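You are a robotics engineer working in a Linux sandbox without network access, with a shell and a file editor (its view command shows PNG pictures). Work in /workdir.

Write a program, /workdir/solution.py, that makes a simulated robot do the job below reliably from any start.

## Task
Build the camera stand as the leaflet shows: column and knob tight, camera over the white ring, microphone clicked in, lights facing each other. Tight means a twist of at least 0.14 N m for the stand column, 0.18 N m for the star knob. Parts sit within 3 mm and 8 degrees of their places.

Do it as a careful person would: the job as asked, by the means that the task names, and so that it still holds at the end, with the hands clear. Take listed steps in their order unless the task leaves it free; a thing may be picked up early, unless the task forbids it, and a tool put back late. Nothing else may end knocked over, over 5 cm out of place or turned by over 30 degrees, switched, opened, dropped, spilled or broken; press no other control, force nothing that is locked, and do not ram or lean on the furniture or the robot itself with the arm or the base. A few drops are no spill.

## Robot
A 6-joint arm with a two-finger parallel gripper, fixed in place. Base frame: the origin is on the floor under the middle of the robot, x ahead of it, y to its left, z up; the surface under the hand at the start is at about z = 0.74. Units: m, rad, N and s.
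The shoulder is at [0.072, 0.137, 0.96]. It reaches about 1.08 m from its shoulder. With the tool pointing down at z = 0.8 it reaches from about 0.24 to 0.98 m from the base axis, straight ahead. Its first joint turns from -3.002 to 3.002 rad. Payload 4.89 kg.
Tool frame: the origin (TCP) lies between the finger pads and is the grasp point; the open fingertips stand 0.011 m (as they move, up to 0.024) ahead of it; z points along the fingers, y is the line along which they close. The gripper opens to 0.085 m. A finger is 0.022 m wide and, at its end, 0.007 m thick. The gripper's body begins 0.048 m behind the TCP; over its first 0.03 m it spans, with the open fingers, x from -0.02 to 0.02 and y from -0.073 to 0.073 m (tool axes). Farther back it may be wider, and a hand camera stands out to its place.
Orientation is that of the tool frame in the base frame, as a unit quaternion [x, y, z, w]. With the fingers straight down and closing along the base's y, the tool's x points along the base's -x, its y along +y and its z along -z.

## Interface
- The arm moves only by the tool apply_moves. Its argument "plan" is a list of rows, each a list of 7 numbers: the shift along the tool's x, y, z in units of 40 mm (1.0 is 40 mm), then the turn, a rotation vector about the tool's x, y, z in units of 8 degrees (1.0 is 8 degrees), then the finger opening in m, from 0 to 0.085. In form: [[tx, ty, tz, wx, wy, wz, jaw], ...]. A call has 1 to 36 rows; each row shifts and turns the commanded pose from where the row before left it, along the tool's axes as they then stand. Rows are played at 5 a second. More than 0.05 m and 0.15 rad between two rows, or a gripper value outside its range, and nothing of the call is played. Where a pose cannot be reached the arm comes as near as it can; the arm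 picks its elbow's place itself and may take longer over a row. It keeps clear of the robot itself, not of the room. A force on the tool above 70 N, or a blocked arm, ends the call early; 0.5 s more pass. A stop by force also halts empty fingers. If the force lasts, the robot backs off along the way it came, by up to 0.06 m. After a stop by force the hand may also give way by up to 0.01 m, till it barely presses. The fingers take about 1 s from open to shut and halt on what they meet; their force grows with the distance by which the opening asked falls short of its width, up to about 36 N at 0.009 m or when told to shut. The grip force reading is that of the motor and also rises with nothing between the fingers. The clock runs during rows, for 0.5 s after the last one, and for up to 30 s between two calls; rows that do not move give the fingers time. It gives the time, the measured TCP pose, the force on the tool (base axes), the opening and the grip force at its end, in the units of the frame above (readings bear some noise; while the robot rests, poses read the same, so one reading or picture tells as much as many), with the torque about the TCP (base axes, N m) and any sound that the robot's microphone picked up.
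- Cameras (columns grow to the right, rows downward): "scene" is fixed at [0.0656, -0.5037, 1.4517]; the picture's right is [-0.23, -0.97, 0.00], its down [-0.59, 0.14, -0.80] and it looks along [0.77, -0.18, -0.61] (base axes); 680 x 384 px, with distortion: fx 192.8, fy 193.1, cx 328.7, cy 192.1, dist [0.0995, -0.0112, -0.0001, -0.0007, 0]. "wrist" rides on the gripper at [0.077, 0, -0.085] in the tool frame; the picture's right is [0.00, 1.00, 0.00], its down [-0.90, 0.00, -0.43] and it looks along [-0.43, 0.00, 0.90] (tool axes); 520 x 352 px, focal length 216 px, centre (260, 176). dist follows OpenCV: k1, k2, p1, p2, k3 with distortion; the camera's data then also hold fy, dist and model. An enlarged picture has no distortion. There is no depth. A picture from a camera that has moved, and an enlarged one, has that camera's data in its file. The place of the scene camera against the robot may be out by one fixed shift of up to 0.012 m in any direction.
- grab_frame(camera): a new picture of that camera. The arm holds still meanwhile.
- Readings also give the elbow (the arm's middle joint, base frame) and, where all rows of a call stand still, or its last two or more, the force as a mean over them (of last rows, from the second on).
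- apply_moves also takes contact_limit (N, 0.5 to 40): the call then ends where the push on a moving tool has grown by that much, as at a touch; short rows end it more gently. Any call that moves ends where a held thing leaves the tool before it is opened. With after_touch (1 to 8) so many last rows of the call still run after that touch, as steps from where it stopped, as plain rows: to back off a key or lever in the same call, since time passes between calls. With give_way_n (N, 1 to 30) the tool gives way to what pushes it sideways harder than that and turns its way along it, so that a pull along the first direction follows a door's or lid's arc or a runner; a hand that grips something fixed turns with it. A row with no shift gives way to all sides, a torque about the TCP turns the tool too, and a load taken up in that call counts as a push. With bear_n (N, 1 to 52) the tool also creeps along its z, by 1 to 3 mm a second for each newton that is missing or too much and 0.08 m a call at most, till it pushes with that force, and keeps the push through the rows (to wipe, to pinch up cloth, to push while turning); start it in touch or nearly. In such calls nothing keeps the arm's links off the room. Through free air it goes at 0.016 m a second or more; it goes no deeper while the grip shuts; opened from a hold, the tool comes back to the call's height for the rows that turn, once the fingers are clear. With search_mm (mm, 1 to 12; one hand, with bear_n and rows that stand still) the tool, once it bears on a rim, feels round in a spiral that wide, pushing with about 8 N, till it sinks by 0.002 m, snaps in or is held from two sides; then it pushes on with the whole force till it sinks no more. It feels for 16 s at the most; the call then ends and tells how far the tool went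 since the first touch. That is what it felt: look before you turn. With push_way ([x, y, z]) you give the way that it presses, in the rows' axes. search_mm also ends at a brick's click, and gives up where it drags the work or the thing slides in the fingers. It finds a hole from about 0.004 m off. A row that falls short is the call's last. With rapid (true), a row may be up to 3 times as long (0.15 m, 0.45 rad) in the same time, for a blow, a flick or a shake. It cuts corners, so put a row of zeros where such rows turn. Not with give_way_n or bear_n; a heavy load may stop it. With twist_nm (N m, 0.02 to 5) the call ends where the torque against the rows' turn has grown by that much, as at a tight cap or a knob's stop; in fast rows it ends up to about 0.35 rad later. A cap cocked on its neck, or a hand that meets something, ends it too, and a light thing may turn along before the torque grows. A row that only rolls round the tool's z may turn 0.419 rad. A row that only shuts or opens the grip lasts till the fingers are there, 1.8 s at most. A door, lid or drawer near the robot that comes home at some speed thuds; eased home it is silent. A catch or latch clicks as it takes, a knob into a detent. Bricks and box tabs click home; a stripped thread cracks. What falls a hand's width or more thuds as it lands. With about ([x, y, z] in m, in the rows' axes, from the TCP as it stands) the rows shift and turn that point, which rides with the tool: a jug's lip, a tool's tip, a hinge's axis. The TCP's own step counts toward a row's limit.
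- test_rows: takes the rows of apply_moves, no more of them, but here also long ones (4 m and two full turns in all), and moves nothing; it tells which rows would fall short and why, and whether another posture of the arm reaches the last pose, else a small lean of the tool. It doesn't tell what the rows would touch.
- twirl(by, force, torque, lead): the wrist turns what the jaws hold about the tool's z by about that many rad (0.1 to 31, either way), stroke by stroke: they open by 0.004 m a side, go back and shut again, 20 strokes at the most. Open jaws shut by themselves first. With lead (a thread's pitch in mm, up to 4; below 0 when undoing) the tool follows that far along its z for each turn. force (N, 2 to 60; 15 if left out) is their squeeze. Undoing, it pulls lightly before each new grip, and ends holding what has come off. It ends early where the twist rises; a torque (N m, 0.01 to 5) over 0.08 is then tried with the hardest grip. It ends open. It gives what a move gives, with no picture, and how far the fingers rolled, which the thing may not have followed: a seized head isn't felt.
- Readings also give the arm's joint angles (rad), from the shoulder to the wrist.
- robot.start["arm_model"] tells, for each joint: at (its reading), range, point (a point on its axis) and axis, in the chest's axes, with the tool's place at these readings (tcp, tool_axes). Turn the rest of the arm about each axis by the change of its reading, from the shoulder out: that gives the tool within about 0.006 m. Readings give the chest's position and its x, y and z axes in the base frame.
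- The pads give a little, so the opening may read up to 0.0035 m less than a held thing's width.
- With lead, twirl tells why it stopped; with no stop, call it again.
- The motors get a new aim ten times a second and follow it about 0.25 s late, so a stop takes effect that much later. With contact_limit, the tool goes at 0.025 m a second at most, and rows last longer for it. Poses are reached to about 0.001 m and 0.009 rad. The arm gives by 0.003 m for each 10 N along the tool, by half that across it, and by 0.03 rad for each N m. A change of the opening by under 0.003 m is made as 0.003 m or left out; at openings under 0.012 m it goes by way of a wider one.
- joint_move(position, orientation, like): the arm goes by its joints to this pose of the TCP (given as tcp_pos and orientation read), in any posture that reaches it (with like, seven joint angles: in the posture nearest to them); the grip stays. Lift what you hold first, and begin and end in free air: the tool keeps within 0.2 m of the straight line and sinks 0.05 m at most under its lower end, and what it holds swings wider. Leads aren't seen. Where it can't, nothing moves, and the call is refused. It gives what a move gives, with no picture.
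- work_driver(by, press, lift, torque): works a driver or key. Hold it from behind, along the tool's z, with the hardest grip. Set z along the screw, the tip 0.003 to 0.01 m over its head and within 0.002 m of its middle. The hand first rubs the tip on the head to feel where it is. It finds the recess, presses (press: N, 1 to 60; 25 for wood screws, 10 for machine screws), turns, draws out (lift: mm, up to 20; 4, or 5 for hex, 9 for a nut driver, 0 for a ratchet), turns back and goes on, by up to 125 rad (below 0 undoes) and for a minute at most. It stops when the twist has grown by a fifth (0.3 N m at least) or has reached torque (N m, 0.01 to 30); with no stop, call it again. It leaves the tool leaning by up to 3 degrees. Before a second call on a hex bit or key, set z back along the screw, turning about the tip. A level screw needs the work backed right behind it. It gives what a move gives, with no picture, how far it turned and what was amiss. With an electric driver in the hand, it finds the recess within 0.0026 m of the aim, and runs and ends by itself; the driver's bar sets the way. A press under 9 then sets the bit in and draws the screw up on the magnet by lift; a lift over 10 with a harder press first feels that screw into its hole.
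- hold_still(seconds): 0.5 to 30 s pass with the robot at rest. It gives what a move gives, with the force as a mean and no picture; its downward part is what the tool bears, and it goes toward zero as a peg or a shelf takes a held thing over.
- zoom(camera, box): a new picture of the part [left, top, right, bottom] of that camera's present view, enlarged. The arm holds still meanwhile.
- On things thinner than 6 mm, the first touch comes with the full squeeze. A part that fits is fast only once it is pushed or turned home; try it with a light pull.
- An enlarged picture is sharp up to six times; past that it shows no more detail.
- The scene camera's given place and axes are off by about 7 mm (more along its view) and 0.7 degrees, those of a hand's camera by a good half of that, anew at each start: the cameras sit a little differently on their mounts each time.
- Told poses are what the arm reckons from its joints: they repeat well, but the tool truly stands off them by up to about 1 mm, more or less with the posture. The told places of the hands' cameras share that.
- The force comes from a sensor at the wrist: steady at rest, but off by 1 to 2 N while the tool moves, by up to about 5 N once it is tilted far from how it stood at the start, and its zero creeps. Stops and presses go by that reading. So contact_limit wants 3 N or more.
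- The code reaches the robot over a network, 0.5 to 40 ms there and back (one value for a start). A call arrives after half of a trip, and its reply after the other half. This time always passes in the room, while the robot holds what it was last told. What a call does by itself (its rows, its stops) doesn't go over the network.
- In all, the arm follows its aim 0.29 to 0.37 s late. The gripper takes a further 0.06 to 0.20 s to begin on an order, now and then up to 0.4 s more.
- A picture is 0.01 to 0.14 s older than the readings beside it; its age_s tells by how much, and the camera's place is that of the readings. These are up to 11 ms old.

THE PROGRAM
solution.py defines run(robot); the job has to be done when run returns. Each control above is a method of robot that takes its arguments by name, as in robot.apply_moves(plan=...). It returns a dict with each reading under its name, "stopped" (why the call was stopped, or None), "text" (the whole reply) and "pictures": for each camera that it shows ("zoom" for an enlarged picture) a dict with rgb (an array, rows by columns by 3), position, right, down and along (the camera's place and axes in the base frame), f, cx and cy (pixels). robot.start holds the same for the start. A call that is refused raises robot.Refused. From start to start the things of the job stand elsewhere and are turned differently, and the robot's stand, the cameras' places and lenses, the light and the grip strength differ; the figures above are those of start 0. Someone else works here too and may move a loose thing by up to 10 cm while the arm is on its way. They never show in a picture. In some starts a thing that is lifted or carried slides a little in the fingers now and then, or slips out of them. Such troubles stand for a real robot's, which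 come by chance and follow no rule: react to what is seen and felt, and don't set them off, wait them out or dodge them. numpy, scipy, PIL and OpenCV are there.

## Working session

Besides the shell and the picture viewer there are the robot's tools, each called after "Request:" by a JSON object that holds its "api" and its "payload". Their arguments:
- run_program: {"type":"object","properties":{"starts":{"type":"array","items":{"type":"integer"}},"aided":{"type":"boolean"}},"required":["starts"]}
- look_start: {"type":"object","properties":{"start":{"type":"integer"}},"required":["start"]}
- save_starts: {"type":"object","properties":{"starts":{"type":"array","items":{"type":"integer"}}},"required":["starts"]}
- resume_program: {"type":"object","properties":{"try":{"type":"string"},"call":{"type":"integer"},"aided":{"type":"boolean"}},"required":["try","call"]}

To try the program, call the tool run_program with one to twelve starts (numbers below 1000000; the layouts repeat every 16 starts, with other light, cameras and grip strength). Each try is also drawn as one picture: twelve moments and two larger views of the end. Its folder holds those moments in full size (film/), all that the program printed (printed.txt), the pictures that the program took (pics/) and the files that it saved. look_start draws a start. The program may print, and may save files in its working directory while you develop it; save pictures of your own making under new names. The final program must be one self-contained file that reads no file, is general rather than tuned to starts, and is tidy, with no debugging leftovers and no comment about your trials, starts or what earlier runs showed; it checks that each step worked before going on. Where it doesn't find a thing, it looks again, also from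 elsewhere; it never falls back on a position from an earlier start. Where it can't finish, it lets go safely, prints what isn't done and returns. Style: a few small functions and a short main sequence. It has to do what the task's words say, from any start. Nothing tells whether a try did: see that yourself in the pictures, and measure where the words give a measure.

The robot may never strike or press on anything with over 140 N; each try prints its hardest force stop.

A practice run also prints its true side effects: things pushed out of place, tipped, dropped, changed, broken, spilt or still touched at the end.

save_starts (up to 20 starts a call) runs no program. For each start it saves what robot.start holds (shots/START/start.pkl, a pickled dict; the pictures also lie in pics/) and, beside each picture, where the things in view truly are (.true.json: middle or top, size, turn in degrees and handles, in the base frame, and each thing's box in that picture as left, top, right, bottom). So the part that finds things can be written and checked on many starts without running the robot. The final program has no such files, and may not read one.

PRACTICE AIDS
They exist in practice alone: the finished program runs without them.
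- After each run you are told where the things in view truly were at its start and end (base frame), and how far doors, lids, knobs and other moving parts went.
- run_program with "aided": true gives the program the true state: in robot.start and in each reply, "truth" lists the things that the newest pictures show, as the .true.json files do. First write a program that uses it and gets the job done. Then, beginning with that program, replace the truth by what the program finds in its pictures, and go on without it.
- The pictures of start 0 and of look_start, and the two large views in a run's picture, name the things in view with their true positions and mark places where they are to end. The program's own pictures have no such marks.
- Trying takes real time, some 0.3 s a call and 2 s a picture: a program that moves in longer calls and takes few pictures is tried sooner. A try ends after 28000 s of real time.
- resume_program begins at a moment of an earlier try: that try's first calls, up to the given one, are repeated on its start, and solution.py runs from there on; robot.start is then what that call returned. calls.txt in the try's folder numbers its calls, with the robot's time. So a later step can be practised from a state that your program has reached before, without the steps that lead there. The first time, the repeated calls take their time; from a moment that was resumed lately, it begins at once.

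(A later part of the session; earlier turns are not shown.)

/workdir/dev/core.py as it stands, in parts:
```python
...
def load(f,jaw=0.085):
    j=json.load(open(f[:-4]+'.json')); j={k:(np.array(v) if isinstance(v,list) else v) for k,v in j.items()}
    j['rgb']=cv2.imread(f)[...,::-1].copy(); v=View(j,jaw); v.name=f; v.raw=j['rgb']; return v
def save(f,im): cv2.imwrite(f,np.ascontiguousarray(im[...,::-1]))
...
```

```bash
cd /workdir && cmp solution.py final_v2.py && echo same && wc -l solution.py && python3 -m py_compile solution.py && ls runs | tail -14 && grep -nE "open\(|pickle|np\.load|imread|truth" solution.py | head; for d in runs/038_*; do echo "== $d"; tail -n 12 $d/printed.txt; done
```

```text
same
1595 solution.py
037_start138
037_start139
038_start200
038_start201
038_start202
038_start203
038_start204
038_start205
038_start206
038_start207
038_start208
038_start209
038_start210
038_start211
== runs/038_start200
The camera stand is built.
== runs/038_start201
Trouble: the cube camera slipped out of the fingers.
The camera stand is built.
== runs/038_start202
The camera stand is built.
== runs/038_start203
Trouble: the fingers missed the brass washer.
The camera stand is built.
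== runs/038_start204
Trouble: the stop collar slipped out of the fingers.
Trouble: the film light slipped out of the fingers.
The camera stand is built.
== runs/038_start205
The camera stand is built.
== runs/038_start206
The camera stand is built.
== runs/038_start207
The camera stand is built.
== runs/038_start208
Trouble: the cube camera slipped out of the fingers.
The camera stand is built.
== runs/038_start209
Trouble: the brass washer slipped out of the fingers.
Trouble: the brass washer slipped out of the fingers.
Trouble: the brass washer slipped out of the fingers.
Trouble: the counterweight slipped out of the fingers.
Trouble: the counterweight is not where it was.
Trouble: the counterweight is not where it was.
Trouble: the counterweight is not where it was.
Trouble: the film light slipped out of the fingers.
The camera stand is built.
== runs/038_start210
The camera stand is built.
== runs/038_start211
The camera stand is built.
```

View /workdir/runs/038_start209/film.png

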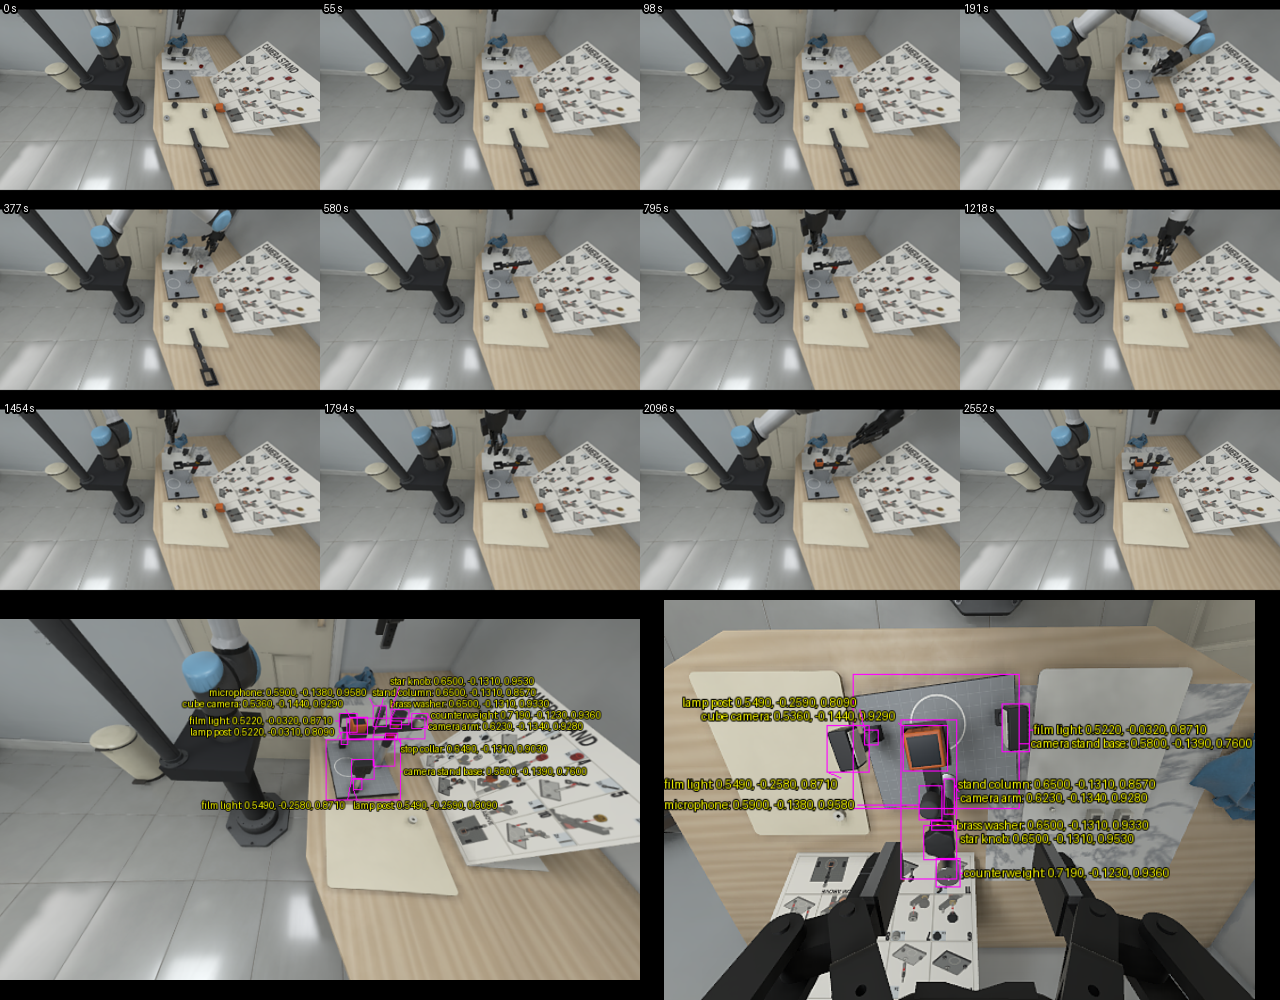

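```bash
cd /workdir && ls runs/038_start209 runs/038_start209/film; ls shots | head -30; python3 - <<'E'
import json,glob
for s in ('1','209','17'):
    fs=glob.glob(f'shots/{s}/**/*.true.json',recursive=True)
    for f in fs:
        d=json.load(open(f))
        print(f)
        t=d if isinstance(d,list) else d.get('things',d)
        for x in t: print('  ',str(x)[:170])
    if fs: break
E
grep -niE "spare|steel washer|decoy|other washer" solution.py | head
```

```text
runs/038_start209:
calls.txt
film
film.png
pics
printed.txt
solution.py

runs/038_start209/film:
00_0s.png
01_55s.png
02_98s.png
03_191s.png
04_377s.png
05_580s.png
06_795s.png
07_1218s.png
08_1454s.png
09_1794s.png
10_2096s.png
11_2552s.png
0
1
10
11
12
13
14
15
2
3
4
5
6
7
8
9
shots/1/pics/000_wrist.true.json
   {'name': 'camera stand base', 'centre': [0.58, -0.139, 0.76], 'size': [0.28, 0.22, 0.041], 'yaw': -83.0, 'tilt': 0, 'foot_top_z': [0.74, 0.781], 'box': [253, 147, 395, 24
   {'name': 'stop collar', 'centre': [0.796, 0.074, 0.748], 'size': [0.034, 0.034, 0.016], 'yaw': 54.0, 'tilt': 0, 'foot_top_z': [0.74, 0.756]}
   {'name': 'camera arm', 'centre': [0.624, -0.599, 0.763], 'size': [0.052, 0.227, 0.034], 'yaw': 10.0, 'tilt': 3, 'foot_top_z': [0.74, 0.787], 'box': [67, 207, 169, 235]}
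   {'name': 'brass washer', 'centre': [0.661, 0.113, 0.752], 'size': [0.028, 0.028, 0.009], 'yaw': -32.0, 'tilt': 0, 'foot_top_z': [0.748, 0.757], 'box': [416, 225, 431, 236
   {'name': 'counterweight', 'centre': [0.47, -0.434, 0.759], 'size': [0.034, 0.034, 0.022], 'yaw': 113.0, 'tilt': 0, 'foot_top_z': [0.748, 0.77], 'box': [170, 146, 191, 166
   {'name': 'cube camera', 'centre': [0.801, -0.352, 0.764], 'size': [0.042, 0.042, 0.044], 'yaw': 69.0, 'tilt': 40, 'foot_top_z': [0.734, 0.795], 'box': [220, 266, 241, 288
   {'name': 'lamp post', 'centre': [0.728, 0.24, 0.798], 'size': [0.014, 0.014, 0.1], 'yaw': -90.0, 'tilt': 0, 'foot_top_z': [0.748, 0.848], 'box': [466, 254, 507, 287]}
   {'name': 'film light', 'centre': [0.674, 0.246, 0.776], 'size': [0.054, 0.028, 0.056], 'yaw': 159.0, 'tilt': 0, 'foot_top_z': [0.748, 0.804], 'box': [467, 228, 510, 260]}
   {'name': 'lamp post', 'centre': [0.728, 0.18, 0.798], 'size': [0.014, 0.014, 0.1], 'yaw': -90.0, 'tilt': 0, 'foot_top_z': [0.748, 0.848], 'box': [441, 254, 479, 287]}
   {'name': 'film light', 'centre': [0.525, 0.269, 0.776], 'size': [0.054, 0.028, 0.056], 'yaw': -121.0, 'tilt': 0, 'foot_top_z': [0.748, 0.804], 'box': [506, 172, 520, 190]
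   {'name': 'stand column', 'centre': [0.574, 0.163, 0.763], 'size': [0.03, 0.03, 0.185], 'yaw': -3.0, 'tilt': 89, 'foot_top_z': [0.747, 0.779], 'box': [437, 162, 487, 239]}
   {'name': 'star knob', 'centre': [0.526, -0.344, 0.763], 'size': [0.042, 0.042, 0.03], 'yaw': -154.0, 'tilt': 0, 'foot_top_z': [0.748, 0.778], 'box': [217, 173, 237, 194]}
   {'name': 'microphone', 'centre': [0.701, -0.388, 0.759], 'size': [0.022, 0.022, 0.064], 'yaw': -177.0, 'tilt': 91, 'foot_top_z': [0.746, 0.772], 'box': [200, 241, 227, 25
   {'name': 'cream parts board', 'centre': [0.613, -0.44, 0.75], 'size': [0.26, 0.33, 0.02], 'yaw': -90.0, 'tilt': 0, 'foot_top_z': [0.74, 0.76], 'box': [113, 142, 247, 264]
shots/1/pics/000_scene.true.json
   {'name': 'camera stand base', 'centre': [0.58, -0.139, 0.76], 'size': [0.28, 0.22, 0.041], 'yaw': -83.0, 'tilt': 0, 'foot_top_z': [0.74, 0.781], 'box': [112, 177, 253, 26
   {'name': 'stop collar', 'centre': [0.796, 0.074, 0.748], 'size': [0.034, 0.034, 0.016], 'yaw': 54.0, 'tilt': 0, 'foot_top_z': [0.74, 0.756], 'box': [184, 149, 196, 158]}
   {'name': 'camera arm', 'centre': [0.624, -0.599, 0.763], 'size': [0.052, 0.227, 0.034], 'yaw': 10.0, 'tilt': 3, 'foot_top_z': [0.74, 0.787], 'box': [297, 236, 381, 268]}
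   {'name': 'brass washer', 'centre': [0.661, 0.113, 0.752], 'size': [0.028, 0.028, 0.009], 'yaw': -32.0, 'tilt': 0, 'foot_top_z': [0.748, 0.757], 'box': [143, 170, 155, 177
   {'name': 'counterweight', 'centre': [0.47, -0.434, 0.759], 'size': [0.034, 0.034, 0.022], 'yaw': 113.0, 'tilt': 0, 'foot_top_z': [0.748, 0.77], 'box': [244, 274, 262, 292
   {'name': 'cube camera', 'centre': [0.801, -0.352, 0.764], 'size': [0.042, 0.042, 0.044], 'yaw': 69.0, 'tilt': 40, 'foot_top_z': [0.734, 0.795], 'box': [280, 171, 299, 186
   {'name': 'lamp post', 'centre': [0.728, 0.24, 0.798], 'size': [0.014, 0.014, 0.1], 'yaw': -90.0, 'tilt': 0, 'foot_top_z': [0.748, 0.848], 'box': [111, 129, 138, 151]}
   {'name': 'film light', 'centre': [0.674, 0.246, 0.776], 'size': [0.054, 0.028, 0.056], 'yaw': 159.0, 'tilt': 0, 'foot_top_z': [0.748, 0.804], 'box': [96, 144, 129, 165]}
   {'name': 'lamp post', 'centre': [0.728, 0.18, 0.798], 'size': [0.014, 0.014, 0.1], 'yaw': -90.0, 'tilt': 0, 'foot_top_z': [0.748, 0.848], 'box': [126, 132, 151, 155]}
   {'name': 'film light', 'centre': [0.525, 0.269, 0.776], 'size': [0.054, 0.028, 0.056], 'yaw': -121.0, 'tilt': 0, 'foot_top_z': [0.748, 0.804], 'box': [39, 171, 73, 194]}
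   {'name': 'stand column', 'centre': [0.574, 0.163, 0.763], 'size': [0.03, 0.03, 0.185], 'yaw': -3.0, 'tilt': 89, 'foot_top_z': [0.747, 0.779], 'box': [67, 163, 142, 207]}
   {'name': 'star knob', 'centre': [0.526, -0.344, 0.763], 'size': [0.042, 0.042, 0.03], 'yaw': -154.0, 'tilt': 0, 'foot_top_z': [0.748, 0.778], 'box': [226, 240, 245, 257]}
   {'name': 'microphone', 'centre': [0.701, -0.388, 0.759], 'size': [0.022, 0.022, 0.064], 'yaw': -177.0, 'tilt': 91, 'foot_top_z': [0.746, 0.772], 'box': [275, 200, 294, 21
   {'name': 'cream parts board', 'centre': [0.613, -0.44, 0.75], 'size': [0.26, 0.33, 0.02], 'yaw': -90.0, 'tilt': 0, 'foot_top_z': [0.74, 0.76], 'box': [206, 184, 344, 319]
976:def spare_room(corners, balls, things):
991:    spare = np.array([spare_room([tool, out], balls, things) for out in outs])
992:    return outs[np.argmax(10 * np.minimum(spare, 0) + np.minimum(clearance(outs, balls, things), 0.03))]
1010:            spare = spare_room([start, *corners, goal], balls, things)
1011:            if spare > most:
1012:                best, most = [*corners, goal], spare
1013:            if spare > 0:
```

```bash
cd /workdir && python3 - <<'E'
from PIL import Image
fs=['00_0s.png','09_1794s.png','11_2552s.png']
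ims=[Image.open('runs/038_start209/film/'+f).convert('RGB') for f in fs]
w,h=ims[0].size
box=(int(.48*w),int(.47*h),int(.76*w),int(.8*h))
cs=[i.crop(box).resize((520,int(520*(box[3]-box[1])/(box[2]-box[0]))),Image.LANCZOS) for i in ims]
o=Image.new('RGB',(520*3,cs[0].size[1]))
for k,c in enumerate(cs): o.paste(c,(520*k,0))
o.save('/tmp/mat_check.png')
E
```

```text
(no output)
```

View /tmp/mat_check.png

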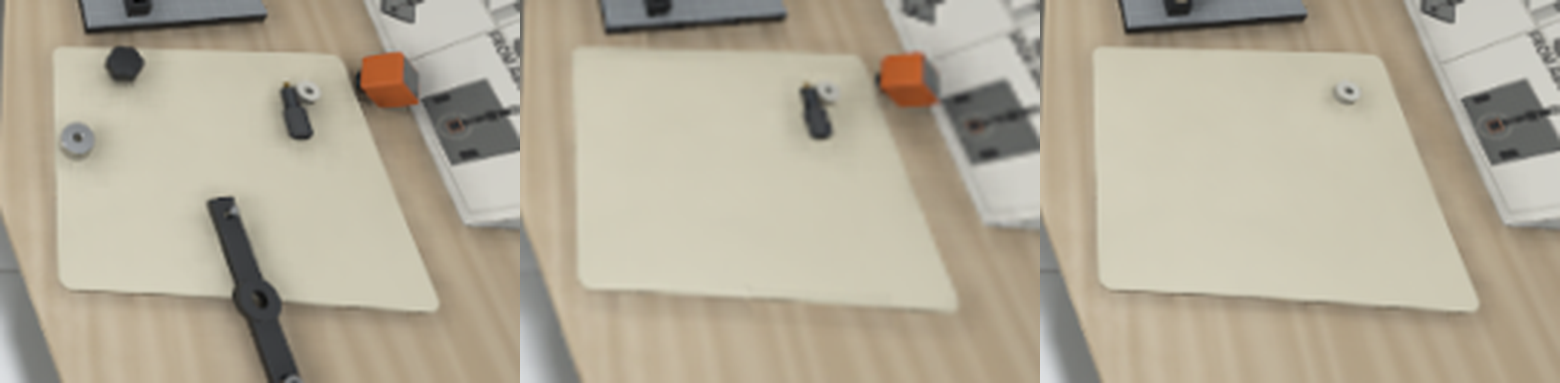

